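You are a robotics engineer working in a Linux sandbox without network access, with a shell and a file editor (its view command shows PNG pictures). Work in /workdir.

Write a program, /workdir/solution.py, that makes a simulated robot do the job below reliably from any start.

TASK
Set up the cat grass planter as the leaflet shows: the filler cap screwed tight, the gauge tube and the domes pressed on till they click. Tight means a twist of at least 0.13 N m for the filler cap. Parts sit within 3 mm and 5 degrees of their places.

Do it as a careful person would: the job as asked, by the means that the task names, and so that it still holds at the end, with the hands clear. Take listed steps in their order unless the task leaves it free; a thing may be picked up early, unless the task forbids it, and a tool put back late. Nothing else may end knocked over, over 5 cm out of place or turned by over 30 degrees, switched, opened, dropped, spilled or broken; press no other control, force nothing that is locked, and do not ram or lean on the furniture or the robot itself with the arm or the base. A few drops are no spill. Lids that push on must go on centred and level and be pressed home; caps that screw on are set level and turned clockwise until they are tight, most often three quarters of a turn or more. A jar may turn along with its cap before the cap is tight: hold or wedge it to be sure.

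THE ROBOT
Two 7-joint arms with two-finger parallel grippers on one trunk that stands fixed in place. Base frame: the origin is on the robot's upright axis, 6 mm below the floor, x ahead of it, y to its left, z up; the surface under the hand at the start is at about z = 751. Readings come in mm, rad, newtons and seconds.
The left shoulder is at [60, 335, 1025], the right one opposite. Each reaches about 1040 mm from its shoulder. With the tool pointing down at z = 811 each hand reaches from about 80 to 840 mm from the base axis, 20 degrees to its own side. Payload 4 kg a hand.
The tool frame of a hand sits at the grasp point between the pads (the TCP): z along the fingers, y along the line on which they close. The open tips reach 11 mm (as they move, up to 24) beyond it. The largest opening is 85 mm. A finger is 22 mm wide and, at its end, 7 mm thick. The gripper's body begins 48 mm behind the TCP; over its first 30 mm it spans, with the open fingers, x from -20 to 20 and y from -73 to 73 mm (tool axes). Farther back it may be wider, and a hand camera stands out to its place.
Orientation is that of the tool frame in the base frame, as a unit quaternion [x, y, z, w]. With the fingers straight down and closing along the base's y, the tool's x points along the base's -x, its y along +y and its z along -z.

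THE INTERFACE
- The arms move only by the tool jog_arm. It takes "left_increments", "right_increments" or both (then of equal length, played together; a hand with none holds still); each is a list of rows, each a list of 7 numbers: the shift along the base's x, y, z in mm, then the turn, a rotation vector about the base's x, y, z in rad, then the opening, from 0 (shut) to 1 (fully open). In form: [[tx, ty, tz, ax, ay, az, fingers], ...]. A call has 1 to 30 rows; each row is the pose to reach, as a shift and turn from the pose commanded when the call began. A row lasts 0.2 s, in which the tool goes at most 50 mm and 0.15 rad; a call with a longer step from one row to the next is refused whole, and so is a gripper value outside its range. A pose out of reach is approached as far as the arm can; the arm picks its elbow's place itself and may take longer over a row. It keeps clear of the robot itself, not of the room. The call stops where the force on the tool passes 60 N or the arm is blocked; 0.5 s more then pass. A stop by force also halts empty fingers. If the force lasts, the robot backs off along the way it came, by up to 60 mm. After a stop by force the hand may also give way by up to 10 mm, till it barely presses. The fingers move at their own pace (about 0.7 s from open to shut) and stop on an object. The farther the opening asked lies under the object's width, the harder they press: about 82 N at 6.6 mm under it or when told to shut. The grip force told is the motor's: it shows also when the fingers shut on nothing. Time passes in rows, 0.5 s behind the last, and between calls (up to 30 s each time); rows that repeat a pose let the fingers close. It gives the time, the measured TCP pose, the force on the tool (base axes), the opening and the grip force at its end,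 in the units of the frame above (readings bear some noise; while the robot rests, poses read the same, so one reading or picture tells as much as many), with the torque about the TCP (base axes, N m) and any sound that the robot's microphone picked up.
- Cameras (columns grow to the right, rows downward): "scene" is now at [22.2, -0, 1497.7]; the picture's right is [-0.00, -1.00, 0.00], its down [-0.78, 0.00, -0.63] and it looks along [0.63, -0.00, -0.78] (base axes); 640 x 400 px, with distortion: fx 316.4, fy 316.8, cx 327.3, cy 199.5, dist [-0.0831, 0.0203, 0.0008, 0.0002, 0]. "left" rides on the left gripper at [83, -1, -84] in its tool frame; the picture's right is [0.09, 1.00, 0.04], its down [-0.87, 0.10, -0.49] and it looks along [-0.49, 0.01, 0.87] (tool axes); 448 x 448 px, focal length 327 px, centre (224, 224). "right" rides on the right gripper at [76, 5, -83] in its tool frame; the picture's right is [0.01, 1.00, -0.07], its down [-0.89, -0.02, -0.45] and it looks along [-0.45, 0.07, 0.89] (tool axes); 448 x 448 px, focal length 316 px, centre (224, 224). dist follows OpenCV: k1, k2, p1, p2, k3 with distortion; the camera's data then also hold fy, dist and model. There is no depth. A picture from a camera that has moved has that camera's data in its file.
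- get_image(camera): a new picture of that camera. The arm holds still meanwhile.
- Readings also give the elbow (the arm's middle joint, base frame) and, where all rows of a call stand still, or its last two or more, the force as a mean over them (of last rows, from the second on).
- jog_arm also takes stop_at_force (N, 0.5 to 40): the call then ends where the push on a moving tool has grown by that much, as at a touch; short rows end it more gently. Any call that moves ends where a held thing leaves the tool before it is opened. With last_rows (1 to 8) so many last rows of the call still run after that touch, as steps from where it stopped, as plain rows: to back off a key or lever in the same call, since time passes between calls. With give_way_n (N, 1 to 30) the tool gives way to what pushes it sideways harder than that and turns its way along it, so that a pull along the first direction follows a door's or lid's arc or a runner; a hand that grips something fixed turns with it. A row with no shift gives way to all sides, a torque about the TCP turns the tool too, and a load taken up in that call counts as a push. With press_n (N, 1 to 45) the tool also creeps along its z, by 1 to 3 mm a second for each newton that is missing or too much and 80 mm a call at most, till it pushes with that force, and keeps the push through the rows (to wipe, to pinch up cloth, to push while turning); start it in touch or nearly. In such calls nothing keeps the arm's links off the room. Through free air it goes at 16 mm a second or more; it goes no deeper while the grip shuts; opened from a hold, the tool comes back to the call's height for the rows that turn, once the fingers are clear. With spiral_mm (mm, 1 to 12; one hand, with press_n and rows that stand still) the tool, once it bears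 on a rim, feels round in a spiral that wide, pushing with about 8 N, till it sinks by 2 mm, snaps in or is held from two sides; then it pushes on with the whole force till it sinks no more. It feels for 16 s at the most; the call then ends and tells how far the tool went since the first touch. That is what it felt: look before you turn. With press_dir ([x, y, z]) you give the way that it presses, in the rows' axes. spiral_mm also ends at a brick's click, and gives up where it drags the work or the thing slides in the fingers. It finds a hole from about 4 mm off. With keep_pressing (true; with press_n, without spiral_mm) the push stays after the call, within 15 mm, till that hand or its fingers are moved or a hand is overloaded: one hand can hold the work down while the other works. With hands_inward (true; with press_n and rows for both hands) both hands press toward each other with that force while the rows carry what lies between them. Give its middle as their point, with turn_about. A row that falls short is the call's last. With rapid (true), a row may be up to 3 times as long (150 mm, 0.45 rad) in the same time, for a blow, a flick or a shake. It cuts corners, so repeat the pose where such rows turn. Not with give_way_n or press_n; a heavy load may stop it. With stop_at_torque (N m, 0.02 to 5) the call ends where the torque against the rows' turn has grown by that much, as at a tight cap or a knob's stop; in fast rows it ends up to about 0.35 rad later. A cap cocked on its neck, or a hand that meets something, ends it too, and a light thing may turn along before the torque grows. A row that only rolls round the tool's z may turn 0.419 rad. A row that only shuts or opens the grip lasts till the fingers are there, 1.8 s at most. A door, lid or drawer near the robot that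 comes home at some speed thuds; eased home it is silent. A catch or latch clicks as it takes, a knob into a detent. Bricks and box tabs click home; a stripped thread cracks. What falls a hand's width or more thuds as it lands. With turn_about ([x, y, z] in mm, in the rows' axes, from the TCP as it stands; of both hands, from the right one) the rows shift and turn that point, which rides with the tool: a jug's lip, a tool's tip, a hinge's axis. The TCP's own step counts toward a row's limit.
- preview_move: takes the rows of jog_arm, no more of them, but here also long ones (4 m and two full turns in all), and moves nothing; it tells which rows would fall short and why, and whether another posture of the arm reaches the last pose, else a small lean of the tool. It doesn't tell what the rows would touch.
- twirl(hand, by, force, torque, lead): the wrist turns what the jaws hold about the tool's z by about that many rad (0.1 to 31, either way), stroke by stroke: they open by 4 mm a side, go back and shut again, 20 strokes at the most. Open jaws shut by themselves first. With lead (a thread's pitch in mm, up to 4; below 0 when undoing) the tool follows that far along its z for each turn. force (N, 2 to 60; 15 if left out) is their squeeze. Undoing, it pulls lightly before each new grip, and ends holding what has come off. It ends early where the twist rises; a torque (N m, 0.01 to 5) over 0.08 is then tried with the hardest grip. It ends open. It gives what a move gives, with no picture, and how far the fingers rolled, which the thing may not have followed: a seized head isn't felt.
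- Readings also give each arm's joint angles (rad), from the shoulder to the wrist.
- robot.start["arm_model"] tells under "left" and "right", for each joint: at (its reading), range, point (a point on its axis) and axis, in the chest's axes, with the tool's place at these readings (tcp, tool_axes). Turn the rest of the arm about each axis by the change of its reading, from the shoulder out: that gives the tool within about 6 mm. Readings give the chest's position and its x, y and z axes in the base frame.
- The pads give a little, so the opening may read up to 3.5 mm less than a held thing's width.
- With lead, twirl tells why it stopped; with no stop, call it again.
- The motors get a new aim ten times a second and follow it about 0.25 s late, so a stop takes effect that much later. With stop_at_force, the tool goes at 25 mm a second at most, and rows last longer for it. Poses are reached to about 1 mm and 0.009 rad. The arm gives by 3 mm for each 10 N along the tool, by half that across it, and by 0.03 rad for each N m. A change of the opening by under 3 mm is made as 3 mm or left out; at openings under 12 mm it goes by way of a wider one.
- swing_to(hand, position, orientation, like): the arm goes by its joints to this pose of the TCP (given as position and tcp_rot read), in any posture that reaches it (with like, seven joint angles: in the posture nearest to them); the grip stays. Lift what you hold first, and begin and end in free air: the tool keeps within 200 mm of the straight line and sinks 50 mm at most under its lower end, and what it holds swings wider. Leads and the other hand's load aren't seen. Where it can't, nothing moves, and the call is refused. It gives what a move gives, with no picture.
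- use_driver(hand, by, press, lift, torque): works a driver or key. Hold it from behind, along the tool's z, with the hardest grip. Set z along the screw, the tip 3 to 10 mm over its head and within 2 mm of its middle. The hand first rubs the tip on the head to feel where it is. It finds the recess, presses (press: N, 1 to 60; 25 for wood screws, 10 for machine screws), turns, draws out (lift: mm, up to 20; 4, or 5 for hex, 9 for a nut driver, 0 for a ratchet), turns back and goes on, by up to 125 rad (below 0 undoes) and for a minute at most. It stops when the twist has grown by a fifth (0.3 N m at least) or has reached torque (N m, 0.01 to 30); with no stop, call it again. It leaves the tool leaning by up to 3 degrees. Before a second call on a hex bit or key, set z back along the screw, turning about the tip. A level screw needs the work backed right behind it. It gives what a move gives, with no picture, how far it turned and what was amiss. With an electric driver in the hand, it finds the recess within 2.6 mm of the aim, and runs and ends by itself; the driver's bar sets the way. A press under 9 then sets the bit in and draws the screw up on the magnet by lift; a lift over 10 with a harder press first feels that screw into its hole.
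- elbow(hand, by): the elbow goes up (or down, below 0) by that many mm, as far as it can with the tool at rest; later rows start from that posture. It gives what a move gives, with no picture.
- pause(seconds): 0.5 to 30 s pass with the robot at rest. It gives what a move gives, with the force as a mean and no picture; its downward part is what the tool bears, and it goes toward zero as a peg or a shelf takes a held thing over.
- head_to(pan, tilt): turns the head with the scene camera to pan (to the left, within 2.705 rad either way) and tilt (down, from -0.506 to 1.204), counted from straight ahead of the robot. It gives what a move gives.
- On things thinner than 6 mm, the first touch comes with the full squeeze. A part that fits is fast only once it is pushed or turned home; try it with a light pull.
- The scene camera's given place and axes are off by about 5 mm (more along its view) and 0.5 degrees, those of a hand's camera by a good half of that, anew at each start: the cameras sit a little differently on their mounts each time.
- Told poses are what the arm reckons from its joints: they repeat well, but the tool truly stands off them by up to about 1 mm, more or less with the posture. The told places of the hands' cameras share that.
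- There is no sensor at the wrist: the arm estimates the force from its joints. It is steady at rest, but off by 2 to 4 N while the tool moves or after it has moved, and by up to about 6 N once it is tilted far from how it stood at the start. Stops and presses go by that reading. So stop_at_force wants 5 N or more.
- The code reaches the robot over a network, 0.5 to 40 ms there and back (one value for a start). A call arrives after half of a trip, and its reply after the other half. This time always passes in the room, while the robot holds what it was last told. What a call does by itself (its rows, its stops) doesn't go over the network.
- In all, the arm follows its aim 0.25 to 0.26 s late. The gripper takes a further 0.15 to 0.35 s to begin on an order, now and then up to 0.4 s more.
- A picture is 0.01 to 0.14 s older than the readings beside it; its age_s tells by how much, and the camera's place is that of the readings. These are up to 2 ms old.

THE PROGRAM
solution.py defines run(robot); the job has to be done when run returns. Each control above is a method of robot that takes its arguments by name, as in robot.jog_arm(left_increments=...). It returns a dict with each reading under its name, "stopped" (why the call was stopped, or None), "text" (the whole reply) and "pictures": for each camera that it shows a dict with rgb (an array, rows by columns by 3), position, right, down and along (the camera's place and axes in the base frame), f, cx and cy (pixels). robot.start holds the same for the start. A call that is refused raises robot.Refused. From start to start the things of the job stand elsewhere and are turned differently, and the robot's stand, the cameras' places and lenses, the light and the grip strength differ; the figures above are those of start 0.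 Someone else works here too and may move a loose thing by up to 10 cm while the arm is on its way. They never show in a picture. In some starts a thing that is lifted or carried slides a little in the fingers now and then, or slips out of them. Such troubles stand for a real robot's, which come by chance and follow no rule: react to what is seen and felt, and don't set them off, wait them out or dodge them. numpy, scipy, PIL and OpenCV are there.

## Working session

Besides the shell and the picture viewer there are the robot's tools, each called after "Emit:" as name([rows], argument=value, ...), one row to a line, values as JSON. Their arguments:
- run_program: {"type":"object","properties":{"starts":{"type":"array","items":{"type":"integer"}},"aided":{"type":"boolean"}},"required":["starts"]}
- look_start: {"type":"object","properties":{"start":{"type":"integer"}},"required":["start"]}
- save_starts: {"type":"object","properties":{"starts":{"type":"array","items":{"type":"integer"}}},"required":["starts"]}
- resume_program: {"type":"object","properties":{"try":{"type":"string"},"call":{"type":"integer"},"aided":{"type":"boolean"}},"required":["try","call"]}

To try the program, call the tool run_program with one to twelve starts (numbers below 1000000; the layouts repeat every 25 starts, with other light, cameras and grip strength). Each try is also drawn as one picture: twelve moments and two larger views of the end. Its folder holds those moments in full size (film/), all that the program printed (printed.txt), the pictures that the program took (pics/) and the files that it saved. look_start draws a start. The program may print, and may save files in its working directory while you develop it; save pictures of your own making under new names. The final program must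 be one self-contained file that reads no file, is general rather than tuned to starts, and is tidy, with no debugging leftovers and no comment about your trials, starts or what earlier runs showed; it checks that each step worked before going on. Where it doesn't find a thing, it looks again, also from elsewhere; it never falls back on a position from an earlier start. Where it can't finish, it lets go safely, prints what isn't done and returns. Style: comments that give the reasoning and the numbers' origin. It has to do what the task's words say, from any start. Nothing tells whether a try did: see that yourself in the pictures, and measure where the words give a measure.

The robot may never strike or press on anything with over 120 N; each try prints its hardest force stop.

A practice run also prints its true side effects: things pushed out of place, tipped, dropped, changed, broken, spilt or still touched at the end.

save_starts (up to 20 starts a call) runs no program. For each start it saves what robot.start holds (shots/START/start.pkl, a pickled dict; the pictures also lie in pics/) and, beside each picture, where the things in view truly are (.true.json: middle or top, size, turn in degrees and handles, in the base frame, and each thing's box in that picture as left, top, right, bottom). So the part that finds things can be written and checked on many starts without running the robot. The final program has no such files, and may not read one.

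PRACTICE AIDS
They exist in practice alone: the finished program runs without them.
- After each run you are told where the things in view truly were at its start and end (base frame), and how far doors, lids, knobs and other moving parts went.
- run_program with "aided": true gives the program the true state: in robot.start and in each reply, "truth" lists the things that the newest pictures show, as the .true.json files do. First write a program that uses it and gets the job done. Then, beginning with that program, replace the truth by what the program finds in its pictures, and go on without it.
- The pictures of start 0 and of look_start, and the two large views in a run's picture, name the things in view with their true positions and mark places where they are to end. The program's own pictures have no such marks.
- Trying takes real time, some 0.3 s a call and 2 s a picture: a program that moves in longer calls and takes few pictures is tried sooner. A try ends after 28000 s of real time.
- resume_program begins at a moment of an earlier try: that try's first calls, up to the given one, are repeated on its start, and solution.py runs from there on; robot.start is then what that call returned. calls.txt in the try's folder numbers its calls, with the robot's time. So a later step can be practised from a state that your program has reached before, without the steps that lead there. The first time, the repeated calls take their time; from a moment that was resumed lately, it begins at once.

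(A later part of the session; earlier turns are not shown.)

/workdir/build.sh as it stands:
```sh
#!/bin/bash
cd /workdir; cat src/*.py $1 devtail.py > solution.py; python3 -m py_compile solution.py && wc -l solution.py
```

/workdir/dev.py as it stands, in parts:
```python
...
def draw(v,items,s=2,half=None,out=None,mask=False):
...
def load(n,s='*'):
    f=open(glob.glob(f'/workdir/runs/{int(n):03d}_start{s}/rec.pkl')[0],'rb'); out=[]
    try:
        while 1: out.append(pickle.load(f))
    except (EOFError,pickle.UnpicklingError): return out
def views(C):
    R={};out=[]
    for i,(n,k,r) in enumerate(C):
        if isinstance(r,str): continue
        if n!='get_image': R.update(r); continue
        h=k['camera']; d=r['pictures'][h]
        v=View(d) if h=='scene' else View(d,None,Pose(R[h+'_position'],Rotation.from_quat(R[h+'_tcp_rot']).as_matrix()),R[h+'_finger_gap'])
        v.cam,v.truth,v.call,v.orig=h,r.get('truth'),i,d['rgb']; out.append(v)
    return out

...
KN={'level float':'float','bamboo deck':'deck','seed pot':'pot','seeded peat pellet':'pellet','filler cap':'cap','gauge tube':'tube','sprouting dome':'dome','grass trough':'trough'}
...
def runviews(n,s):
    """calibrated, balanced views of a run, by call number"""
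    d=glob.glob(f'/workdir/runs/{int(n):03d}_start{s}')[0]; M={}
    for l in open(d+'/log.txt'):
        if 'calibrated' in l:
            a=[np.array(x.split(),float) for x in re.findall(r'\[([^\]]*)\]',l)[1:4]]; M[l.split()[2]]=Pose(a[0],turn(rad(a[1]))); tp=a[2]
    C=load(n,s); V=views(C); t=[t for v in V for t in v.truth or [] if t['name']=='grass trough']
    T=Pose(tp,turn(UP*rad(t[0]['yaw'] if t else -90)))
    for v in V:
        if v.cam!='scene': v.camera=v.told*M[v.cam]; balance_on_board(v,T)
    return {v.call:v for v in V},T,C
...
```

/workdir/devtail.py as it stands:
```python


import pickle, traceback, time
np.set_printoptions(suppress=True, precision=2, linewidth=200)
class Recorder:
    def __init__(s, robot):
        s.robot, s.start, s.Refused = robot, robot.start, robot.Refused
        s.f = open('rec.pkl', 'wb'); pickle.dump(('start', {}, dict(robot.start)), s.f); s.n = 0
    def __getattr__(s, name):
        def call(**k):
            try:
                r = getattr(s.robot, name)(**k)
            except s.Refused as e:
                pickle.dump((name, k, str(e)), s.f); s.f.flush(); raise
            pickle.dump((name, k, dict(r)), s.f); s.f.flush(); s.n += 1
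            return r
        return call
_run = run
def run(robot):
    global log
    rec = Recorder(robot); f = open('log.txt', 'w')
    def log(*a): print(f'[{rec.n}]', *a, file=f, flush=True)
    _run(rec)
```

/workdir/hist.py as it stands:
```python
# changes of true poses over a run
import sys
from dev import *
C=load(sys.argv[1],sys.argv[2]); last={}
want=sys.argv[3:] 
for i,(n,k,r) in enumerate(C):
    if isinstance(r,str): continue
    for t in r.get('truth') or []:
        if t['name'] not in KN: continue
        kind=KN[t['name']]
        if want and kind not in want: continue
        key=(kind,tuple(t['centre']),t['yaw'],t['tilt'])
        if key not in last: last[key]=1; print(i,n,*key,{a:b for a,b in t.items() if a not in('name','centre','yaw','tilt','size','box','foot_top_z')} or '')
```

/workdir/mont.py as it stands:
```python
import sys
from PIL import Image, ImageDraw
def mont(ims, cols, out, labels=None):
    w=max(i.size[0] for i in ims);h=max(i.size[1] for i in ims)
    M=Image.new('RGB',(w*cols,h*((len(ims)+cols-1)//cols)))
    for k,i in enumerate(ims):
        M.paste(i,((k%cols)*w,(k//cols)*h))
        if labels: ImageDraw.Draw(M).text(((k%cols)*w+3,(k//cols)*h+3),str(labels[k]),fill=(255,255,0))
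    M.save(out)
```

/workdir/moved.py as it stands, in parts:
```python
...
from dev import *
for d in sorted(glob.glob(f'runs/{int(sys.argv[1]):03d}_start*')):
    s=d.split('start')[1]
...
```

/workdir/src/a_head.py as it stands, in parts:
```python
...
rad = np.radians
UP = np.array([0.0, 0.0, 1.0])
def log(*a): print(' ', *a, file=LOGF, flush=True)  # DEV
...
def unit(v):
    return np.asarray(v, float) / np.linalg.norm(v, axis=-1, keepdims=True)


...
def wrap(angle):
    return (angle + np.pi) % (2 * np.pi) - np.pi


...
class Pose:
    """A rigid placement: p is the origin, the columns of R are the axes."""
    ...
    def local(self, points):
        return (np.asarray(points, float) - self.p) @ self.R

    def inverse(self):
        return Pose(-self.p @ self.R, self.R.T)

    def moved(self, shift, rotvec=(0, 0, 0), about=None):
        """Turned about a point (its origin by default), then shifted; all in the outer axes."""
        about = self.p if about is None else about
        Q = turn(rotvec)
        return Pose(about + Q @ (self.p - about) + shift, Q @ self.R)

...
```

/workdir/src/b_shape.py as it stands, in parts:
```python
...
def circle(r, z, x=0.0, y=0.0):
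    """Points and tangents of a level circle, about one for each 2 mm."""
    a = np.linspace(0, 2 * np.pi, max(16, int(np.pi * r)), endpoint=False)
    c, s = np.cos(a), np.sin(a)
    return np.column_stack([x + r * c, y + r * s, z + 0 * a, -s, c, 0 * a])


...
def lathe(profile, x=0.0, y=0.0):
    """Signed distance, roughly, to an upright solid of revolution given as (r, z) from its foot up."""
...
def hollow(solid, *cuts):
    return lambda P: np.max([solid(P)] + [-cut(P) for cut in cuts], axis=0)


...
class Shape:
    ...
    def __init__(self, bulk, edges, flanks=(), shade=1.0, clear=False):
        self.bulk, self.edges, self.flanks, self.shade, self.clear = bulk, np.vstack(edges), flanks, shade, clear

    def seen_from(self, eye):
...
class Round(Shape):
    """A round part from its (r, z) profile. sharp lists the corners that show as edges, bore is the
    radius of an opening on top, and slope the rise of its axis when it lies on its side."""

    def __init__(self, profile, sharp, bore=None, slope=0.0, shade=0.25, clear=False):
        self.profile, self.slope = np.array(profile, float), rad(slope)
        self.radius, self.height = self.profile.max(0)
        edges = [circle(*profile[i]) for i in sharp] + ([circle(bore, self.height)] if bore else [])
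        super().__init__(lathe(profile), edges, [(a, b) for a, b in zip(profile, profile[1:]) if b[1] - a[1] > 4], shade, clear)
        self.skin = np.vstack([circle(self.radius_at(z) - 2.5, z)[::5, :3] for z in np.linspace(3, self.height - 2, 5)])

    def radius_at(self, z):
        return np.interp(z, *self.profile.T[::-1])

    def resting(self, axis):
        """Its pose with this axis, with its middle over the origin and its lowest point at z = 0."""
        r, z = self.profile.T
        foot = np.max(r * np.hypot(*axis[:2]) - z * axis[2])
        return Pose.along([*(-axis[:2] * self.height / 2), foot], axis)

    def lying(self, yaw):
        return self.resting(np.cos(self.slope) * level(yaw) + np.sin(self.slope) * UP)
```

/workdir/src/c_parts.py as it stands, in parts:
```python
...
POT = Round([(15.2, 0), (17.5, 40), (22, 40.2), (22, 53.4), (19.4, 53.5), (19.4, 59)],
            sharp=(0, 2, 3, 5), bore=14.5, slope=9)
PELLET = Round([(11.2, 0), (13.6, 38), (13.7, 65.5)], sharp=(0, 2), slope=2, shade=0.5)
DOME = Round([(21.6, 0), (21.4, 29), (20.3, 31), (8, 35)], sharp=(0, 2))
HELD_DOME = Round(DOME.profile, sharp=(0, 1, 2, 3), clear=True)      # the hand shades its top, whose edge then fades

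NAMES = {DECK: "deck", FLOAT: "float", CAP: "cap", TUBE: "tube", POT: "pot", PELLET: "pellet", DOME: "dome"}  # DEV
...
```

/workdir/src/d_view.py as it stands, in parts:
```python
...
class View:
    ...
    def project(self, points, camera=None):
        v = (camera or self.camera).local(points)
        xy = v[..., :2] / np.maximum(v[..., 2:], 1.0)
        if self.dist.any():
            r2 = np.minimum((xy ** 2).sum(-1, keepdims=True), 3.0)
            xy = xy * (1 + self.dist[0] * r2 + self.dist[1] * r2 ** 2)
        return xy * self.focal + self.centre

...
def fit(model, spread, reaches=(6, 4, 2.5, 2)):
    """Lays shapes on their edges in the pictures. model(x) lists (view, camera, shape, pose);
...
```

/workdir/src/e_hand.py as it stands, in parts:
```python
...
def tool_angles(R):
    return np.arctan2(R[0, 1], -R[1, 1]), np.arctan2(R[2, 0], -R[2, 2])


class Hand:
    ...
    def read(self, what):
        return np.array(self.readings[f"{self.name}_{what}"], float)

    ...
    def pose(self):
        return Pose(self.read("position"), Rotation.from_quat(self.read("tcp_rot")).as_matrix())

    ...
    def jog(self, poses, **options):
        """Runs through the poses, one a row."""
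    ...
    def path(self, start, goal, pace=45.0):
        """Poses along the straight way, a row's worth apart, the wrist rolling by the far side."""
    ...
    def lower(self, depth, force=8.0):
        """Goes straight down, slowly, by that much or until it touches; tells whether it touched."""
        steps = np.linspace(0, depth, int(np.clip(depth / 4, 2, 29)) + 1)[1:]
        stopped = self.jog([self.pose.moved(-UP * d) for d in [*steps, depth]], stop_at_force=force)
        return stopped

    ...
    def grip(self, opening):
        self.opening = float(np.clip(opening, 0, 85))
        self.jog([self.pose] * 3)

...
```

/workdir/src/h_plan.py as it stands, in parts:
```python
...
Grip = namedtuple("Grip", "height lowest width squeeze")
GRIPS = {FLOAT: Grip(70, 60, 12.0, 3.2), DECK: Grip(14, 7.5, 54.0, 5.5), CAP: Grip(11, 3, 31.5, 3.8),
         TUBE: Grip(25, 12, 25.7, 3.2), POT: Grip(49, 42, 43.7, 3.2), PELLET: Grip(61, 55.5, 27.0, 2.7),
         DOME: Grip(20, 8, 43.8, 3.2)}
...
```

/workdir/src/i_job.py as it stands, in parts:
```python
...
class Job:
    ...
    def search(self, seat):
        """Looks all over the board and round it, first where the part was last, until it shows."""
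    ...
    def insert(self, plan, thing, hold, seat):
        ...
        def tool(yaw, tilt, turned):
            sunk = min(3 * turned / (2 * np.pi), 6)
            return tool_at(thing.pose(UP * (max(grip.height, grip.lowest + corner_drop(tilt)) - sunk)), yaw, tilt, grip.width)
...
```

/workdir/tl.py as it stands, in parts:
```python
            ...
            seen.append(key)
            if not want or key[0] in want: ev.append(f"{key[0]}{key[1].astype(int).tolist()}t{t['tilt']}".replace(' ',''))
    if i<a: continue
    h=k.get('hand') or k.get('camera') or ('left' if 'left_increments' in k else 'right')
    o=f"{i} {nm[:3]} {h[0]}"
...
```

```bash
cd /workdir && cat > exp/c1.py <<'E'


def run(robot):
    job = Job(robot); hand = job.hands[0]; hand.opening = 28
    def show(tag):
        print(tag, hand.readings['clock'], hand.gap, [(t['centre'], t['yaw'], t['foot_top_z']) for t in hand.readings['truth'] if t['name'] == 'gauge tube'])
    hand.jog([hand.pose] * 30); show('wait')
    hand.grip(18); show('18')
    hand.jog([hand.pose] * 10); show('wait')
    hand.grip(8.8); show('grip')
    hand.jog([hand.pose] * 1); show('wait')
    hand.jog([hand.pose] * 10); show('wait')
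E
./build.sh exp/c1.py; python3 tl.py 18 201 362 371 | cut -c1-250;  python3 tl.py 18 204 58 67 | cut -c1-250; python3 hist.py 18 201 | awk '$1==370'
```

```text
1404 solution.py
362 jog r [699,0,932] [30,20] g44
363 get r | hold [-0.25 0.1 ] -0.1 q 0.65 | hold [-0.11 -0.06] -1.3 q 0.62 | base [-0.19 0.11 0.05] 0.05 q 0.90
364 jog r [698,0,903] [30,20] g44 dome[703,3,888]t2
365 jog r [698,1,902] [30,20] g44 dome[703,4,886]t2
366 jog r [698,1,903] [30,20] g44
367 jog r [699,1,902] [30,20] g44
368 jog r [699,0,902] [30,20] g44
369 jog r [698,1,881] [30,20] g44 STOP stop_at | inserted [-0.74 0.28 3.7 ] [-2.1 0.4 2.1]
370 jog r [694,9,881] [29,20] g44 press_n spiral_ float[676,-102,808]t0 deck[698,10,830]t0 pot[711,70,823]t0 pellet[711,70,831]t0 pot[698,11,823]t0 pellet[699,11,831]t0 pot[687,-51,823]t0 pellet[687,-51,831]t0 cap[720,125,843]t0 tube[676,-102,852]t0 
371 jog r [694,9,881] [29,20] g53
58 jog l [583,371,896] [75,10] g68
59 get l | looked True [-0.28 -0.18 -0.02] | plan left 0.6 True [75. 10.] 47.5 [ 0. 10.03] at [584.11 373.24 770.75] lean 0
60 jog l [583,370,896] [75,10] g48
61 jog l [583,370,895] [75,10] g48
62 jog l [583,371,896] [75,10] g48
63 jog l [584,370,896] [75,10] g48
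64 jog l [583,370,895] [75,10] g48
65 jog l [583,370,790] [75,10] g48 stop_at dome[598,450,780]t0 | down [-0.11 -0.02 -0.4 ]
66 jog l [583,370,790] [75,10] g32 | grip 32.1 28.8
67 jog l [583,370,898] [75,10] g32 cap[584,373,880]t0
370 jog_arm float (676.0, -102.0, 808.0) -81.0 0 
370 jog_arm deck (698.0, 10.0, 830.0) -101.0 0 
370 jog_arm pot (711.0, 70.0, 823.0) 86.0 0 
370 jog_arm pellet (711.0, 70.0, 831.0) -6.0 0 
370 jog_arm pot (698.0, 11.0, 823.0) -162.0 0 
370 jog_arm pellet (699.0, 11.0, 831.0) 95.0 0 
370 jog_arm pot (687.0, -51.0, 823.0) -31.0 0 
370 jog_arm pellet (687.0, -51.0, 831.0) 11.0 0 
370 jog_arm cap (720.0, 125.0, 843.0) 167.0 0 
370 jog_arm tube (676.0, -102.0, 852.0) 77.0 0 
370 jog_arm dome (711.0, 70.0, 864.0) 12.0 0 
370 jog_arm dome (627.0, 420.0, 777.0) 51.0 0 
370 jog_arm dome (698.0, 12.0, 865.0) -74.0 0 
370 jog_arm trough (698.0, 9.0, 791.0) -101.0 0 
```

Emit:
resume_program(try="018_start205", call=33, aided=true)

```text
start 205: the program ran to its end; ended at 83 s after 6 calls; force stops 0; side effects: kit planter gauge on the floor; kit planter float is still touched; picture: runs/020_start205/film.png
truly, at the start (base frame, mm): level float middle [573.0, -47.0, 796.0], turned -79.0 degrees; bamboo deck middle [607.0, 168.0, 771.0], turned 94.0 degrees; seed pot middle [702.0, 499.0, 785.0], turned -136.0 degrees; seeded peat pellet middle [722.0, -41.0, 789.0], turned 165.0 degrees; seed pot middle [744.0, 444.0, 785.0], turned -63.0 degrees; seeded peat pellet middle [732.0, -180.0, 789.0], turned -50.0 degrees; seed pot middle [585.0, 376.0, 785.0], turned -135.0 degrees; seeded peat pellet middle [710.0, -129.0, 789.0], turned -128.0 degrees; filler cap middle [564.0, 428.0, 765.0], turned 43.0 degrees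; gauge tube middle [572.0, -228.0, 769.0], turned 102.0 degrees; sprouting dome middle [618.0, 537.0, 773.0], turned -43.0 degrees; sprouting dome middle [534.0, 515.0, 773.0], turned -108.0 degrees; sprouting dome middle [619.0, -162.0, 773.0], turned 82.0 degrees; grass trough middle [716.0, 166.0, 787.0], turned -87.0 degrees; planter work board middle [716.0, 166.0, 758.0], turned -87.0 degrees
truly, at the end (base frame, mm): level float middle [573.0, -47.0, 796.0], turned -79.0 degrees; bamboo deck middle [607.0, 168.0, 771.0], turned 94.0 degrees; seed pot middle [702.0, 499.0, 785.0], turned -136.0 degrees; seeded peat pellet middle [722.0, -41.0, 789.0], turned 165.0 degrees; seed pot middle [744.0, 444.0, 785.0], turned -63.0 degrees; seeded peat pellet middle [732.0, -180.0, 789.0], turned -50.0 degrees; seed pot middle [585.0, 376.0, 785.0], turned -135.0 degrees; seeded peat pellet middle [710.0, -129.0, 789.0], turned -128.0 degrees; filler cap middle [564.0, 428.0, 765.0], turned 43.0 degrees; gauge tube middle [265.0, -244.0, 16.0], turned -180.0 degrees; sprouting dome middle [618.0, 537.0, 773.0], turned -43.0 degrees; sprouting dome middle [534.0, 515.0, 773.0], turned -108.0 degrees; sprouting dome middle [619.0, -162.0, 773.0], turned 82.0 degrees; grass trough middle [716.0, 166.0, 787.0], turned -87.0 degrees; planter work board middle [716.0, 166.0, 758.0], turned -87.0 degrees
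wait 74.2 28.5 [([572.0, -228.0, 769.0], 102.0, [756.0, 782.0])]
18 75.7 18.5 [([572.0, -228.0, 769.0], 102.0, [756.0, 782.0])]
wait 78.2 18.5 [([572.0, -228.0, 769.0], 102.0, [756.0, 782.0])]
grip 79.7 11.5 [([571.0, -229.0, 769.0], -169.0, [755.0, 783.0])]
wait 80.4 11.5 [([456.0, -239.0, 275.0], 174.0, [258.0, 293.0])]
wait 82.9 11.5 [([265.0, -244.0, 16.0], -180.0, [0.0, 31.0])]
```

```bash
cd /workdir
python3 tl.py 18 203 213 335 | grep -E "\||STOP" | cut -c1-260
```

```text
213 get l | checked [ 0.97 0.32 -0.08] q 0.96 | base [ 0.16 -0.31 0.06] -0.14 q 0.94 | == green pot 213
215 get l | looked True [ 0.27 -0.46 -0.02] | plan left 1.1 True [-15. 40.] 59.7 [-60. 40.] at [ 609.61 -284.37 787.99] lean 0
221 jog l [600,-282,823] [-15,40] g60 stop_at | down [ 0.14 -0.18 -0.97]
222 jog l [599,-282,823] [-15,40] g44 | grip 43.5 17.2
225 get l | hold [ 1. -0.06] -0.1 q 0.41 | hold [ 0.86 -0.53] -9.5 q 0.59 | base [ 0.37 0.21 -0.05] -0.02 q 0.96
229 jog l [747,141,893] [-60,49] g44 STOP stop_at pot[756,128,861]t10 | inserted [-0.88 -0.65 38.51] [ 1.1 0.8 -1.6]
232 get l | hold [-0.3 -0.09] -0.0 q 0.58 | hold [-0.25 -0.16] -0.3 q 0.61 | base [-0.31 -0.46 -0.02] -0.03 q 0.93
238 jog l [748,142,893] [-60,50] g44 STOP stop_at | inserted [-0.1 0.84 38.44] [0.2 0.7 1.6]
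241 get l | hold [ 0.24 -0.09] 0.0 q 0.60 | hold [ 0.36 -0.23] 0.2 q 0.59 | base [ 0.24 -0.27 -0. ] 0.02 q 0.93
244 jog l [748,141,893] [-60,49] g44 STOP stop_at | inserted [-0.7 0.33 38.48] [-0.3 0.4 1.4]
245 jog l [744,132,857] [-59,50] g43 STOP press_n spiral_ float[759,8,808]t0 deck[752,120,829]t0 pot[749,182,823]t0 pot[752,120,825]t6 cap[745,237,843]t0 tube[758,6,852]t0 trough[752,121,791]t0 |  reply: stopped in row 3 (left hand): it sank and bears again, o
248 get l | checked [-0.17 -1.52 0.01] q 0.46 | base [-2.64 -0.43 -0.01] -0.04 q 0.58 | == orange pot 248
250 get l | looked True [-0.35 0.43 0. ] | plan left 0.5 True [-45. 20.] 59.7 [-45. 19.99] at [635.11 406.75 788.28] lean 0
256 jog l [631,412,826] [-45,20] g60 stop_at | down [0.26 0.82 0.25]
257 jog l [631,412,826] [-45,20] g44 pot[636,407,789]t1 | grip 43.5 17.7
260 get l | hold [0.28 0.07] -0.2 q 0.71 | hold [0.18 0.23] -1.4 q 0.76 | base [-0.18 0.15 0.01] -0.02 q 0.57
264 jog l [751,72,899] [-45,20] g44 STOP stop_at pot[755,68,863]t1 | inserted [ 0.18 -0.31 39.72] [-0.9 -0.9 1.7]
267 get l | hold [-0.24 -0.17] -0.3 q 0.71 | hold [-0.22 -0.12] -1.9 q 0.77 | base [-0.17 0.26 0.01] -0.02 q 0.57
272 jog l [751,72,899] [-45,21] g44 STOP stop_at | inserted [ 0.13 -1.03 39.62] [0.8 0.5 1.1]
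275 get l | hold [ 0.16 -0.02] -0.2 q 0.42 | hold [ 0.3 -0.08] -2.1 q 0.48 | base [ 0.31 0.22 -0. ] 0.03 q 0.55 | base [0.3 0.35 0.01] 0.05 q 0.54
280 jog l [751,72,899] [-45,21] g44 STOP stop_at | inserted [ 0.87 -0.98 39.52] [ 0.7 -0.1 1.7]
281 jog l [750,65,858] [-45,22] g44 STOP press_n spiral_ deck[751,122,829]t0 pot[748,184,823]t0 pot[755,61,823]t0 cap[745,239,843]t0 tube[758,8,852]t0 |  reply: stopped in row 3 (left hand): it sank and bears again, or is held from two sides; the commanded pos
284 get l | checked [-0.4 0.74 -0.02] q 0.43 | base [-0.08 0.59 0. ] 0.00 q 0.71 | == pellet in the yellow pot 284
286 get l | looked True [ 0.37 -1.4 0.02] | plan left 0.5 True [75. 20.] 43.0 [-15. 19.98] at [562.77 501.79 791.43] lean 0
288 jog l [561,496,840] [75,20] g43 stop_at | down [-0.53 -0.1 -0.24]
289 jog l [561,496,840] [75,20] g26 | grip 26.4 7.0
292 get l | hold [-0.19 -0.14] 0.2 q 0.73 | hold [-1.27 0.58] 1.0 q 0.71 | base [0.34 0.04 0.04] -0.08 q 0.70
297 jog l [743,194,933] [-15,20] g26 STOP stop_at pellet[749,192,886]t0 | inserted [ 0.37 -0.51 54.61] [-0.5 0.2 2.9]
300 get l | hold [-0.13 -0.02] 0.0 q 0.74 | hold [-0.8 0.57] 0.5 q 0.72 | base [-0.27 0.01 0.04] -0.01 q 0.71
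306 jog l [742,195,933] [-15,20] g26 STOP stop_at | inserted [-0.1 0.21 54.59] [-1.1 -0.7 3.4]
309 get l | hold [0.19 0.09] 0.0 q 0.74 | hold [-0.91 1.16] 0.6 q 0.73 | base [0.23 0.02 0.03] -0.02 q 0.69
315 jog l [743,195,933] [-15,20] g26 STOP stop_at pellet[749,194,886]t1 | inserted [ 1.15 0.64 54.56] [ 1.5 -2.2 -0.9]
316 jog l [740,197,932] [-14,20] g26 press_n spiral_ pot[748,183,828]t13 pellet[746,195,887]t0 pot[751,123,823]t0 | spiral [-2.65 2.54 53.76]
318 get l | checked [-1.75 0.74 -0. ] q 0.44 | base [ 0.39 0.06 -0.02] 0.06 q 0.69 | == pellet in the green pot 318
321 get r | looked True [-0.01 0.58 0.02] | plan right 1.5 True [-45. 40.] 43.0 [60. 39.98] at [ 731.3 -256.79 791.79] lean 0
323 jog r [722,-249,840] [-45,40] g43 stop_at | down [-0.39 -0.66 0.03]
324 jog r [722,-249,840] [-45,40] g27 | grip 26.9 7.4
327 get r | hold [-0.19 -0.02] -0.0 q 0.54 | hold [-0.84 0.58] -0.1 q 0.62 | base [-0.18 -0.05 0. ] 0.04 q 0.73
330 jog r [749,121,949] [60,40] g26 STOP pellet[759,162,866]t90 pot[753,122,823]t0 pellet[756,131,912]t4 |  reply: stopped in row 3 (right hand): the arm was blocked; the commanded pose is now the measured one None
335 get r | looked True [ 0.44 0.93 -0. ] | plan right 4.6 True [-45. 40.] 43.0 [15. 40.] at [ 659.84 -267.08 791.69] lean 0
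```

```bash
cd /workdir && cat > holds.py <<'E'
# collect in-hand pictures with truth -> list of (run,start,call,kind,view,truth)
from dev import *
SH={v:k for k,v in NAMES.items()}
def collect(runs,tag=' hold '):
    for n,s in runs:
        V,T,C=runviews(n,s); calls=sorted({int(l[1:l.index(']')]) for l in open(f'runs/{n:03d}_start{s}/log.txt') if tag in l})
        for c in calls:
            v=V[c]; t=min([t for t in v.truth if t['name'] in KN],key=lambda t:np.linalg.norm(v.tool(UP*25)-t['centre']))
            if np.linalg.norm(v.tool(UP*25)-t['centre'])<50: v.id=f'{s}:{c}'; v.T=T; yield KN[t['name']],v,t
def crop(v,items,half,s=3):
    im=draw(v,items,s); c=v.project(v.tool(UP*22))*s
    return im.crop((int(c[0]-half*s),int(c[1]-half*s),int(c[0]+half*s),int(c[1]+half*s)))
E
cat > t15.py <<'E'
from holds import *
got={}
for k,v,t in collect([(18,s) for s in (200,203,205,202)]):
    tilt=round(np.degrees(tool_angles(v.tool.R)[1])/10)*10
    if t['tilt']<=1 and (k,tilt) not in got and k in('pot','pellet','cap','float'):
        p=Pose(np.array(t['centre'])-UP*t['size'][2]/2); got[k,tilt]=crop(v,[(SH[k],p)],66)
ks=sorted(got); print(ks); ks=[k for k in ks if k in [('pot',0),('pot',10),('pot',20),('pot',40),('pellet',20),('pellet',40),('cap',10),('float',20)]]
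mont([got[k] for k in ks],4,'pics/a.png',ks)
E
python3 t15.py
```

```text
[('cap', 0), ('cap', 10), ('cap', 20), ('float', 10), ('float', 20), ('pellet', 10), ('pellet', 20), ('pellet', 30), ('pellet', 40), ('pot', 10), ('pot', 20), ('pot', 40)]
```

View /workdir/pics/a.png

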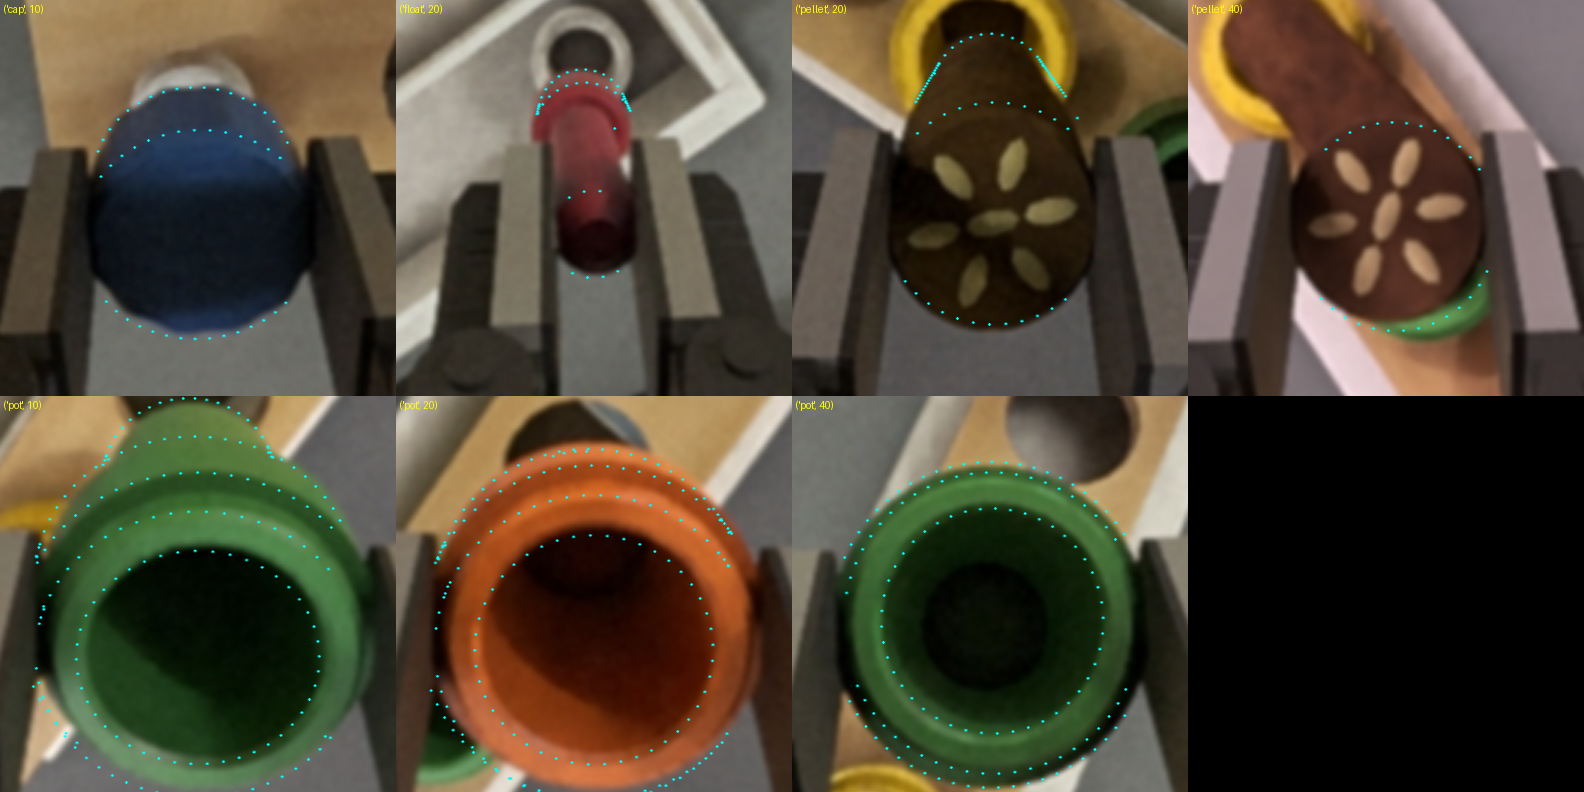

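```bash
cd /workdir && cat > ins.py <<'E'
# insertions against truth: python3 ins.py N [all]
import sys
from dev import *
ZS=dict(float=8,deck=55.5,cap=80,tube=75.5,pot=34.3,pellet=38.3,dome=88.3)
for d in sorted(glob.glob(f'runs/{int(sys.argv[1]):03d}_start*')):
    s=d.split('start')[1]; C=load(sys.argv[1],s); z0=[t for c in C[:30] for t in c[2]['truth'] if t['name']=='grass trough'][0]['foot_top_z'][0]; o=[]
    for l in open(d+'/log.txt'):
        if 'calibrated' in l: o.append('z%.1f'%(float(re.findall(r'\[([^\]]*)\]',l)[3].split()[2])-z0))
        if ' inserted ' not in l: continue
        i=int(l[1:l.index(']')]); proud=float(re.findall(r'\[([^\]]*)\]',l)[1].split()[2]); nm,k,r=C[i]; h='left' if 'left_increments' in k else 'right'
        H=Pose(r[h+'_position'],Rotation.from_quat(r[h+'_tcp_rot']).as_matrix())
        t=min([t for t in r['truth'] if t['name'] in KN],key=lambda t:np.linalg.norm(H(UP*18)-t['centre']-UP*(t['size'][2]/2-12))+5*abs(r[h+'_finger_gap']-GRIPS.get({v:k for k,v in NAMES.items()}.get(KN[t['name']]),Grip(0,0,99,0)).width)); kind=KN[t['name']]
        true=t['centre'][2]-t['size'][2]/2-z0-ZS[kind]
        o.append(f"{kind[:3]}{'@%d'%i if proud>2.5 or true>2 else ''}:{proud:.1f}/{true:.0f}"+(f"t{t['tilt']}" if t['tilt']>1 else ''))
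    print(s,*o)
E
python3 ins.py 18
```

```text
200 z-1.8 z-0.0 flo:-0.2/0 dec:1.3/-0 cap:-0.0/1 tub@234:16.0/13t179 tub@243:16.1/13t179 tub@249:16.3/13t179 pot:0.0/0 pot:-1.3/0 pot:-0.9/0 pel:0.5/0 pel:0.5/0 pel:-0.1/0 dom:1.6/0 dom@509:3.1/0 dom@514:2.7/0 dom@521:3.3/0 dom@573:4.2/5 dom@582:4.1/3t3 dom@587:3.5/3t4
201 z-3.7 z-1.0 flo:-0.2/0 dec:1.9/-0 cap:-0.4/0 tub:0.2/0 pot:-1.0/-1 pot:-0.7/-1 pot:-0.9/-1 pel:1.4/0 pel:-2.8/-1 pel:0.2/-1 dom:0.8/0 dom@351:4.2/0 dom@360:4.0/0t2 dom@369:3.7/0t2 dom:1.1/0
202 z-1.4 z-1.3 flo:-0.2/0 dec:0.5/-0 cap:0.2/0 tub:0.2/-1 pot:-0.4/-1 pot:0.1/-1 pot:-0.7/-1 pel:-3.8/-1 pel:-3.5/0t3 pel:-3.2/0t3 dom@322:3.2/0 dom@331:5.3/2t2 dom@340:3.3/0 dom@364:3.1/0 dom@373:3.0/-1 dom@378:2.7/-1 dom@409:3.9/0 dom@416:3.4/0 dom@423:3.2/0
203 z-1.4 z-1.4 flo:-0.4/0 dec:0.3/-0 cap:0.0/0 tub@179:4.7/4 tub:0.6/0 pot:-0.7/-1 pot@229:38.5/37t10 pot@238:38.4/37t10 pot@244:38.5/37t10 pot@264:39.7/39 pot@272:39.6/39 pot@280:39.5/39 pel@297:54.6/54 pel@306:54.6/54 pel@315:54.6/54 pel:0.6/0 dom@379:2.8/2t3 dom:1.7/1t3 dom@412:3.6/0 dom@421:3.3/0 dom@428:5.7/2 dom@474:4.8/4t3
204 z-1.2 z-1.2 flo:-0.1/0 dec:0.5/-0 cap:0.0/0 pot:-1.0/-1 pot:-0.9/-1 pot:-0.7/-1 pel:-2.8/0t2 pel:0.2/-1 pel:-0.2/-1 dom@306:3.1/0 dom@314:2.7/0 dom@341:2.6/0 dom@363:2.8/0 dom@372:2.7/0
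205 z-0.1 z0.0 flo:-0.1/0 dec:0.3/-0 cap:0.4/0 pot:-1.1/-1 pot:-1.1/-1 pot:-1.4/-1 pel:-0.3/0 pel:-0.1/-1 pel:-0.7/0 dom@391:2.8/0 dom@397:2.5/0 dom@417:2.7/0 dom@424:2.8/0 dom@433:2.9/0 dom@461:2.7/0
```

```bash
cd /workdir && cat > slides.py <<'E'
# per carry: change of the part's true place in the tool from grip to just before lowering
import sys
from dev import *
for d in sorted(glob.glob(f'runs/{int(sys.argv[1]):03d}_start*')):
    s=d.split('start')[1]; C=load(sys.argv[1],s); o=[]
    for l in open(d+'/log.txt'):
        if '] grip ' not in l: continue
        i=int(l[1:l.index(']')]); h='left' if 'left_increments' in C[i][1] else 'right'; seq=[]; name=None
        while i<len(C):
            nm,k,r=C[i]
            if nm=='jog_arm' and not isinstance(r,str):
                if 'stop_at_force' in k or (seq and r[h+'_finger_gap']>g0+4): break
                H=Pose(r[h+'_position'],Rotation.from_quat(r[h+'_tcp_rot']).as_matrix())
                T=[t for t in r['truth'] if t['name'] in KN and name in(None,t['name']) and t['name']!='grass trough']
                if not seq: g0=r[h+'_finger_gap']
                if T:
                    t=min(T,key=lambda t:np.linalg.norm(H(UP*22)-t['centre'])); name=t['name']; seq.append((i,H.local(t['centre']),t['tilt'],np.degrees(tool_angles(H.R)[1])))
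                if r['stopped'] and 'left the' in r['stopped']: o.append(f"OUT {KN[name]}@{i}"); seq=seq[:-1]; break
            i+=1
        if len(seq)>1:
            dd=seq[-1][1]-seq[0][1]
            if np.linalg.norm(dd)>1.7: o.append(f"{KN[name]}@{seq[0][0]}{dd.round(1).tolist()}t{seq[0][2]}>{seq[-1][2]}/{seq[0][3]:.0f}>{seq[-1][3]:.0f}".replace(' ',''))
    print(s,*o)
E
python3 slides.py 18; python3 tl.py 18 200 447 451 | cut -c1-200;  python3 tl.py 18 200 540 560 | cut -c1-200
```

```text
200 pot@362[0.2,0.6,1.7]t1>1/20>18 OUT pellet@449 OUT dome@542
201 OUT pellet@263 OUT pellet@296
202 OUT pellet@269 OUT pellet@290
203 pellet@324[6.6,0.5,-8.0]t0>3/40>40
204
205 deck@50[-1.7,-1.6,-0.0]t0>0/15>15
447 jog r [538,-320,840] [-60,10] g26 | grip 26.3 9.0
448 jog r [538,-321,971] [-60,10] g26 pellet[539,-324,924]t1
449 jog r [580,-217,971] [-23,10] g24 STOP pellet[566,-254,793]t0 |  reply: stopped in row 6 (right hand): the held thing left the tool; the commanded pose is now the measured one thud
450 jog l [400,430,1080] [0,11] g61
451 jog r [580,-217,971] [-23,10] g33
540 jog l [526,420,794] [90,20] g60 stop_at | down [-0.21 -0.13 0.44]
541 jog l [526,420,794] [90,20] g44 dome[527,426,777]t0 | grip 44.0 21.4
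542 jog l [526,420,920] [90,20] g40 STOP dome[545,457,775]t17 |  reply: stopped in row 8 (left hand): the held thing left the tool; the commanded pose is now the measured one None
543 jog l [526,420,920] [90,20] g50
544 jog l [526,420,928] [90,20] g50
545 jog r [400,-430,1080] [0,11] g10
546 jog l [473,415,957] [11,15] g85
547 get l | found dome [543.88 456.3 773.9 ] lean 20 q 0.76 hue 0
548 jog l [544,451,927] [87,23] g80
549 get l | looked True [ 0.63 1.34 -0.7 ] | plan left 1.5 False [87.78 22.5 ] 59.8 [15. 40.43] at [544.37 457.18 773.36] lean 18
550 jog l [544,452,928] [88,22] g60
551 jog l [544,452,791] [88,22] g60 stop_at | down [ 0.04 -0.14 0.22]
552 jog l [544,452,791] [88,22] g44 | grip 44.0 22.1
553 jog l [545,452,943] [88,22] g44 dome[545,457,926]t17
554 jog l [526,-25,934] [15,40] g44 dome[537,-23,920]t1
555 get l | hold [-0.31 0.24] -0.0 q 0.38 | hold [-3.64 3.78] 1.0 q 0.56
556 jog l [528,-25,821] [15,40] g44 dome[538,-23,806]t0
557 jog l [528,-25,791] [15,40] g44 STOP stop_at dome[538,-23,777]t0 | set down [ 0.94 0.11 -4.92]
558 jog l [528,-25,791] [15,40] g53
559 jog l [528,-25,927] [15,39] g53
560 jog l [535,-24,927] [0,10] g80
```

```bash
cd /workdir && cat > exp/c1.py <<'E'


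def run(robot):
    job = Job(robot); hand = job.hands[1]
    for o in 35, 23, 35, 22, 35, 0, 40:
        hand.grip(o); hand.jog([hand.pose] * 5); print(o, hand.gap, hand.read('gripper_force'), hand.heard, end='; ')
    hand.jog([hand.pose.moved(UP * d) for d in (20, 40, 60)])
E
./build.sh exp/c1.py
```

```text
1399 solution.py
```

Emit:
resume_program(try="018_start200", call=446, aided=true)

```text
start 200: the program ran to its end; ended at 774 s after 15 calls; force stops 0; side effects: none; picture: runs/021_start200/film.png
truly, at the start (base frame, mm): level float middle [497.0, 163.0, 799.0], turned 62.0 degrees; bamboo deck middle [534.0, 10.0, 774.0], turned -88.0 degrees; seed pot middle [521.0, 217.0, 789.0], turned 97.0 degrees; seeded peat pellet middle [677.0, -172.0, 793.0], turned -107.0 degrees; seed pot middle [678.0, 333.0, 789.0], turned -117.0 degrees; seeded peat pellet middle [658.0, -295.0, 793.0], turned -20.0 degrees; seed pot middle [533.0, 302.0, 789.0], turned -82.0 degrees; seeded peat pellet middle [539.0, -324.0, 793.0], turned -22.0 degrees; filler cap middle [575.0, 328.0, 768.0], turned -110.0 degrees; gauge tube middle [665.0, -227.0, 772.0], turned 173.0 degrees; sprouting dome middle [711.0, 409.0, 777.0], turned 106.0 degrees; sprouting dome middle [529.0, 426.0, 777.0], turned -38.0 degrees; sprouting dome middle [646.0, -362.0, 777.0], turned 150.0 degrees; grass trough middle [660.0, 32.0, 790.0], turned -92.0 degrees; planter work board middle [660.0, 32.0, 761.0], turned -92.0 degrees
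truly, at the end (base frame, mm): level float middle [656.0, -81.0, 807.0], turned 48.0 degrees; bamboo deck middle [661.0, 33.0, 829.0], turned -92.0 degrees; seed pot middle [664.0, 95.0, 823.0], turned 80.0 degrees; seeded peat pellet middle [663.0, 96.0, 831.0], turned -47.0 degrees; seed pot middle [662.0, 33.0, 823.0], turned -178.0 degrees; seeded peat pellet middle [662.0, 34.0, 831.0], turned 52.0 degrees; seed pot middle [660.0, -30.0, 823.0], turned -70.0 degrees; seeded peat pellet middle [537.0, -324.0, 793.0], turned -22.0 degrees; filler cap middle [666.0, 150.0, 842.0], turned -155.0 degrees; sprouting dome middle [711.0, 409.0, 777.0], turned 106.0 degrees; sprouting dome middle [529.0, 426.0, 777.0], turned -38.0 degrees; sprouting dome middle [646.0, -363.0, 777.0], turned 150.0 degrees; grass trough middle [661.0, 33.0, 790.0], turned -92.0 degrees; planter work board middle [660.0, 32.0, 761.0], turned -92.0 degrees; tea towel middle [431.0, 818.0, 889.0], its own corners [[269.0, 937.0, 887.0], [270.0, 933.0, 888.0], [277.0, 934.0, 890.0], [282.0, 934.0, 892.0]], 27% lying open
35 35.1 0.1 ; 23 25.9 12.8 ; 35 35.1 0.0 ; 22 25.5 21.4 ; 35 35.1 0.1 ; 0 24.4 78.0 ; 40 40.3 0.1 ;
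```

```bash
cd /workdir
cat > t16.py <<'E'
from holds import *
ims=[];lab=[]
for n,s in [(18,200),(18,201),(18,202),(18,203)]:
    V,T,C=runviews(n,s); L=open(f'runs/{n:03d}_start{s}/log.txt').read()
    a,b=[int(re.search(r'\[(\d+)\] == '+x,L)[1]) for x in('gauge','yellow')]
    for c in [int(x) for x in re.findall(r'\[(\d+)\] plan',L)]+sorted({int(x) for x in re.findall(r'\[(\d+)\] hold',L)}):
        if a<c<b and not (s==200 and c>230):
            v=V[c]; t=[t for t in v.truth if t['name']=='gauge tube'][0]; p=np.array(t['centre']); u=v.project(p); r=30*v.focal[0]/v.camera.local(p)[2]
            ims.append(Image.fromarray(v.orig).crop(tuple(int(x) for x in(u[0]-r,u[1]-r,u[0]+r,u[1]+r))).resize((220,220),Image.BICUBIC)); lab.append(f"{s}:{c} t{t['tilt']}")
mont(ims,7,'pics/a.png',lab)
E
python3 t16.py
```

```text
(no output)
```

View /workdir/pics/a.png

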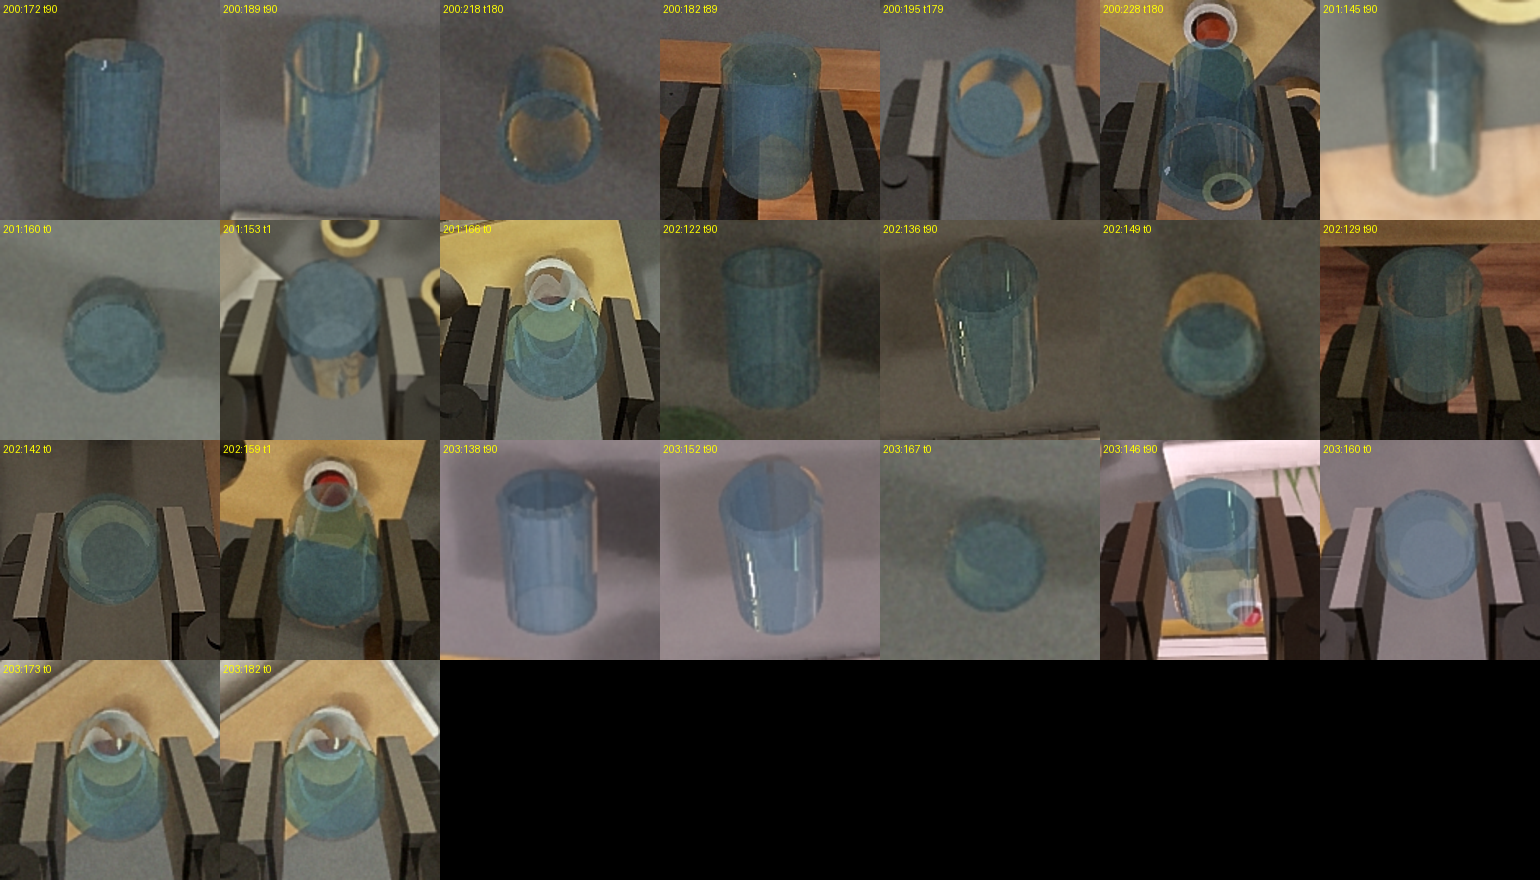

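```bash
cd /workdir && python3 - <<'E'
import sys; sys.path.insert(0,'/workdir')
from dev import *
for s in range(200,206):
    C=load(18,s); o=[]; y0=None; tot=0
    for i,(n,k,r) in enumerate(C):
        if 'stop_at_torque' in k:
            T=lambda r,nm:([t for t in r['truth'] if t['name']==nm] or [dict(yaw=np.nan,centre=[0,0])])[0]
            ang=lambda r:tool_angles(Rotation.from_quat(r['left_tcp_rot']).as_matrix())[0]
            p=C[i-1][2]; d=(T(p,'filler cap')['yaw']-T(r,'filler cap')['yaw']+20)%360-20
            if y0 is None: y0=T(p,'filler cap')['yaw']-T(p,'bamboo deck')['yaw']
            rel=(y0-(T(r,'filler cap')['yaw']-T(r,'bamboo deck')['yaw'])+180)%360-180
            o.append(f"{np.degrees(wrap(ang(p)-ang(r))):.0f}/{d:.0f}({rel:.0f}){'S' if r['stopped'] else ''}:{r['left_torque'][2]:.2f}")
    print(s,*o,T(r,'bamboo deck')['centre'])
E
```

```text
200 150/151(151):-0.07 150/150(-60):-0.06 150/150(91):0.06 150/150(-119):0.08 127/119(1):0.00 8/0(1):0.22 8/0(1):0.09 2/-1(0)S:-0.18 4/-1(0)S:-0.16 [666.0, 38.0, 829.0]
201 90/90(90):-0.01 90/90(-180):0.13 89/90(-90):0.05 90/90(0):0.08 90/91(91):0.01 90/90(-179):-0.08 90/90(-89):0.02 89/89(0):0.37 [699.0, 10.0, 830.0]
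202 150/150(150):0.11 150/151(-59):0.01 150/150(91):0.06 150/150(-118):0.03 127/117(0):0.38 [697.0, 2.0, 819.0]
203 120/119(118):0.06 120/119(-122):0.01 120/120(-3):0.06 120/119(116):0.07 120/119(-125):0.00 120/119(-5):0.14 8/1(-1)S:0.22 [754.0, 122.0, 830.0]
204 150/150(150):0.06 150/150(-59):-0.06 150/150(90):-0.13 150/150(-119):-0.05 120/116(-2)S:-0.03 2/0(-1)S:-0.14 1/-1(0)S:-0.09 1/0(0)S:0.05 1/0(0)S:-0.12 [702.0, 145.0, 833.0]
205 150/150(150):0.06 150/150(-60):0.02 150/151(91):0.06 150/150(-119):0.11 121/115(-4)S:-0.08 8/1(0)S:0.15 [717.0, 166.0, 826.0]
```

```bash
cd /workdir
python3 - <<'E'
p='/workdir/src/b_shape.py'; s=open(p).read()
s=s.replace('''sharp lists the corners that show as edges, bore is the
    radius of an opening on top, and slope''','''sharp lists the corners that show as edges, bore is the
    profile of a hollow that opens on top, and slope''')
s=s.replace("bore=None,","bore=(),")
s=s.replace('''        edges = [circle(*profile[i]) for i in sharp] + ([circle(bore, self.height)] if bore else [])
        super().__init__(lathe(profile), edges,''','''        edges = [circle(*profile[i]) for i in sharp] + [circle(*corner) for corner in bore]
        self.solid = lathe(profile)
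        bulk = hollow(self.solid, lathe([*bore, (bore[-1][0], 999)])) if bore else self.solid
        super().__init__(bulk, edges,''')
s=s.replace('''        self.bulk, self.edges, self.flanks, self.shade, self.clear = bulk, np.vstack(edges), flanks, shade, clear
''','''        self.bulk, self.edges, self.flanks, self.shade, self.clear = bulk, np.vstack(edges), flanks, shade, clear
''')
open(p,'w').write(s)
p='/workdir/src/c_parts.py'; s=open(p).read()
s=s.replace("bore=14.5,","bore=[(12, 4), (14.7, 59)],")
s=s.replace("HELD_DOME = Round(DOME.profile,","HELD_DOME = Round([(22.1, 0), (22, 29), (20.8, 31.5), (8, 35.5)],")
open(p,'w').write(s)
E
cat > t17.py <<'E'
from holds import *
R={}
for k,v,t in collect([(18,s) for s in range(200,206)]+[(15,12)]):
    if t['tilt']>1 or k in('deck','trough'): continue
    sh=HELD_DOME if k=='dome' else SH[k]
    hold=v.tool.inverse()*Pose(np.array(t['centre'])-UP*t['size'][2]/2); hold=hold.moved(-hold.p*(0,1,0)); pads=UP*16
    def model(x): return [(v,v.camera,sh,v.tool*hold.moved([x[0],x[3],x[1]],[0,x[2],0],pads))]
    o=[]
    for sp,re_ in ([1.2,1,rad(1),.3],(7,4,2.5)),([4,4,rad(6),.3],(14,9,6,4,2.5)):
        x,(f,)=fit(model,sp,re_); los=unit(pads-v.tool.local(v.camera.p)); o+=[x[0]*los[2]-x[1]*los[0],x[0]*los[0]+x[1]*los[2],np.degrees(x[2]),x[3],f]
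    R.setdefault(k,[]).append(o)
for k,o in R.items(): print(k,len(o),'\n  mean',np.mean(o,0),'\n  sd  ',np.std(o,0))
E
python3 t17.py
```

```text
float 7 
  mean [ 0.33 -0.01 -0.1   0.15  0.65  0.52  0.33 -0.24  0.15  0.64] 
  sd   [0.23 0.15 0.2  0.2  0.13 0.35 0.7  0.31 0.19 0.13]
cap 7 
  mean [0.43 0.24 0.15 0.02 0.71 0.48 0.9  0.47 0.   0.76] 
  sd   [0.37 0.13 0.13 0.04 0.1  0.4  0.34 0.58 0.04 0.08]
pot 23 
  mean [ 0.61  1.23 -0.3  -0.03  0.67  0.64  1.77 -0.47 -0.04  0.68] 
  sd   [0.31 0.75 0.4  0.19 0.09 0.31 1.09 0.61 0.2  0.09]
pellet 23 
  mean [ 0.11  0.13  0.03  0.06  0.7  -0.1   1.58  0.98  0.06  0.73] 
  sd   [0.4  0.22 0.17 0.12 0.15 0.59 2.19 1.45 0.13 0.14]
dome 36 
  mean [ 0.51  0.51 -0.2  -0.07  0.65  0.58  0.88 -0.62 -0.07  0.68] 
  sd   [0.36 0.48 0.23 0.12 0.1  0.4  1.64 0.74 0.13 0.07]
tube 8 
  mean [ 0.52 -0.05 -0.11  0.04  0.61  0.64  0.26 -0.27  0.04  0.67] 
  sd   [0.4  0.24 0.19 0.04 0.15 0.45 1.05 0.64 0.05 0.12]
```

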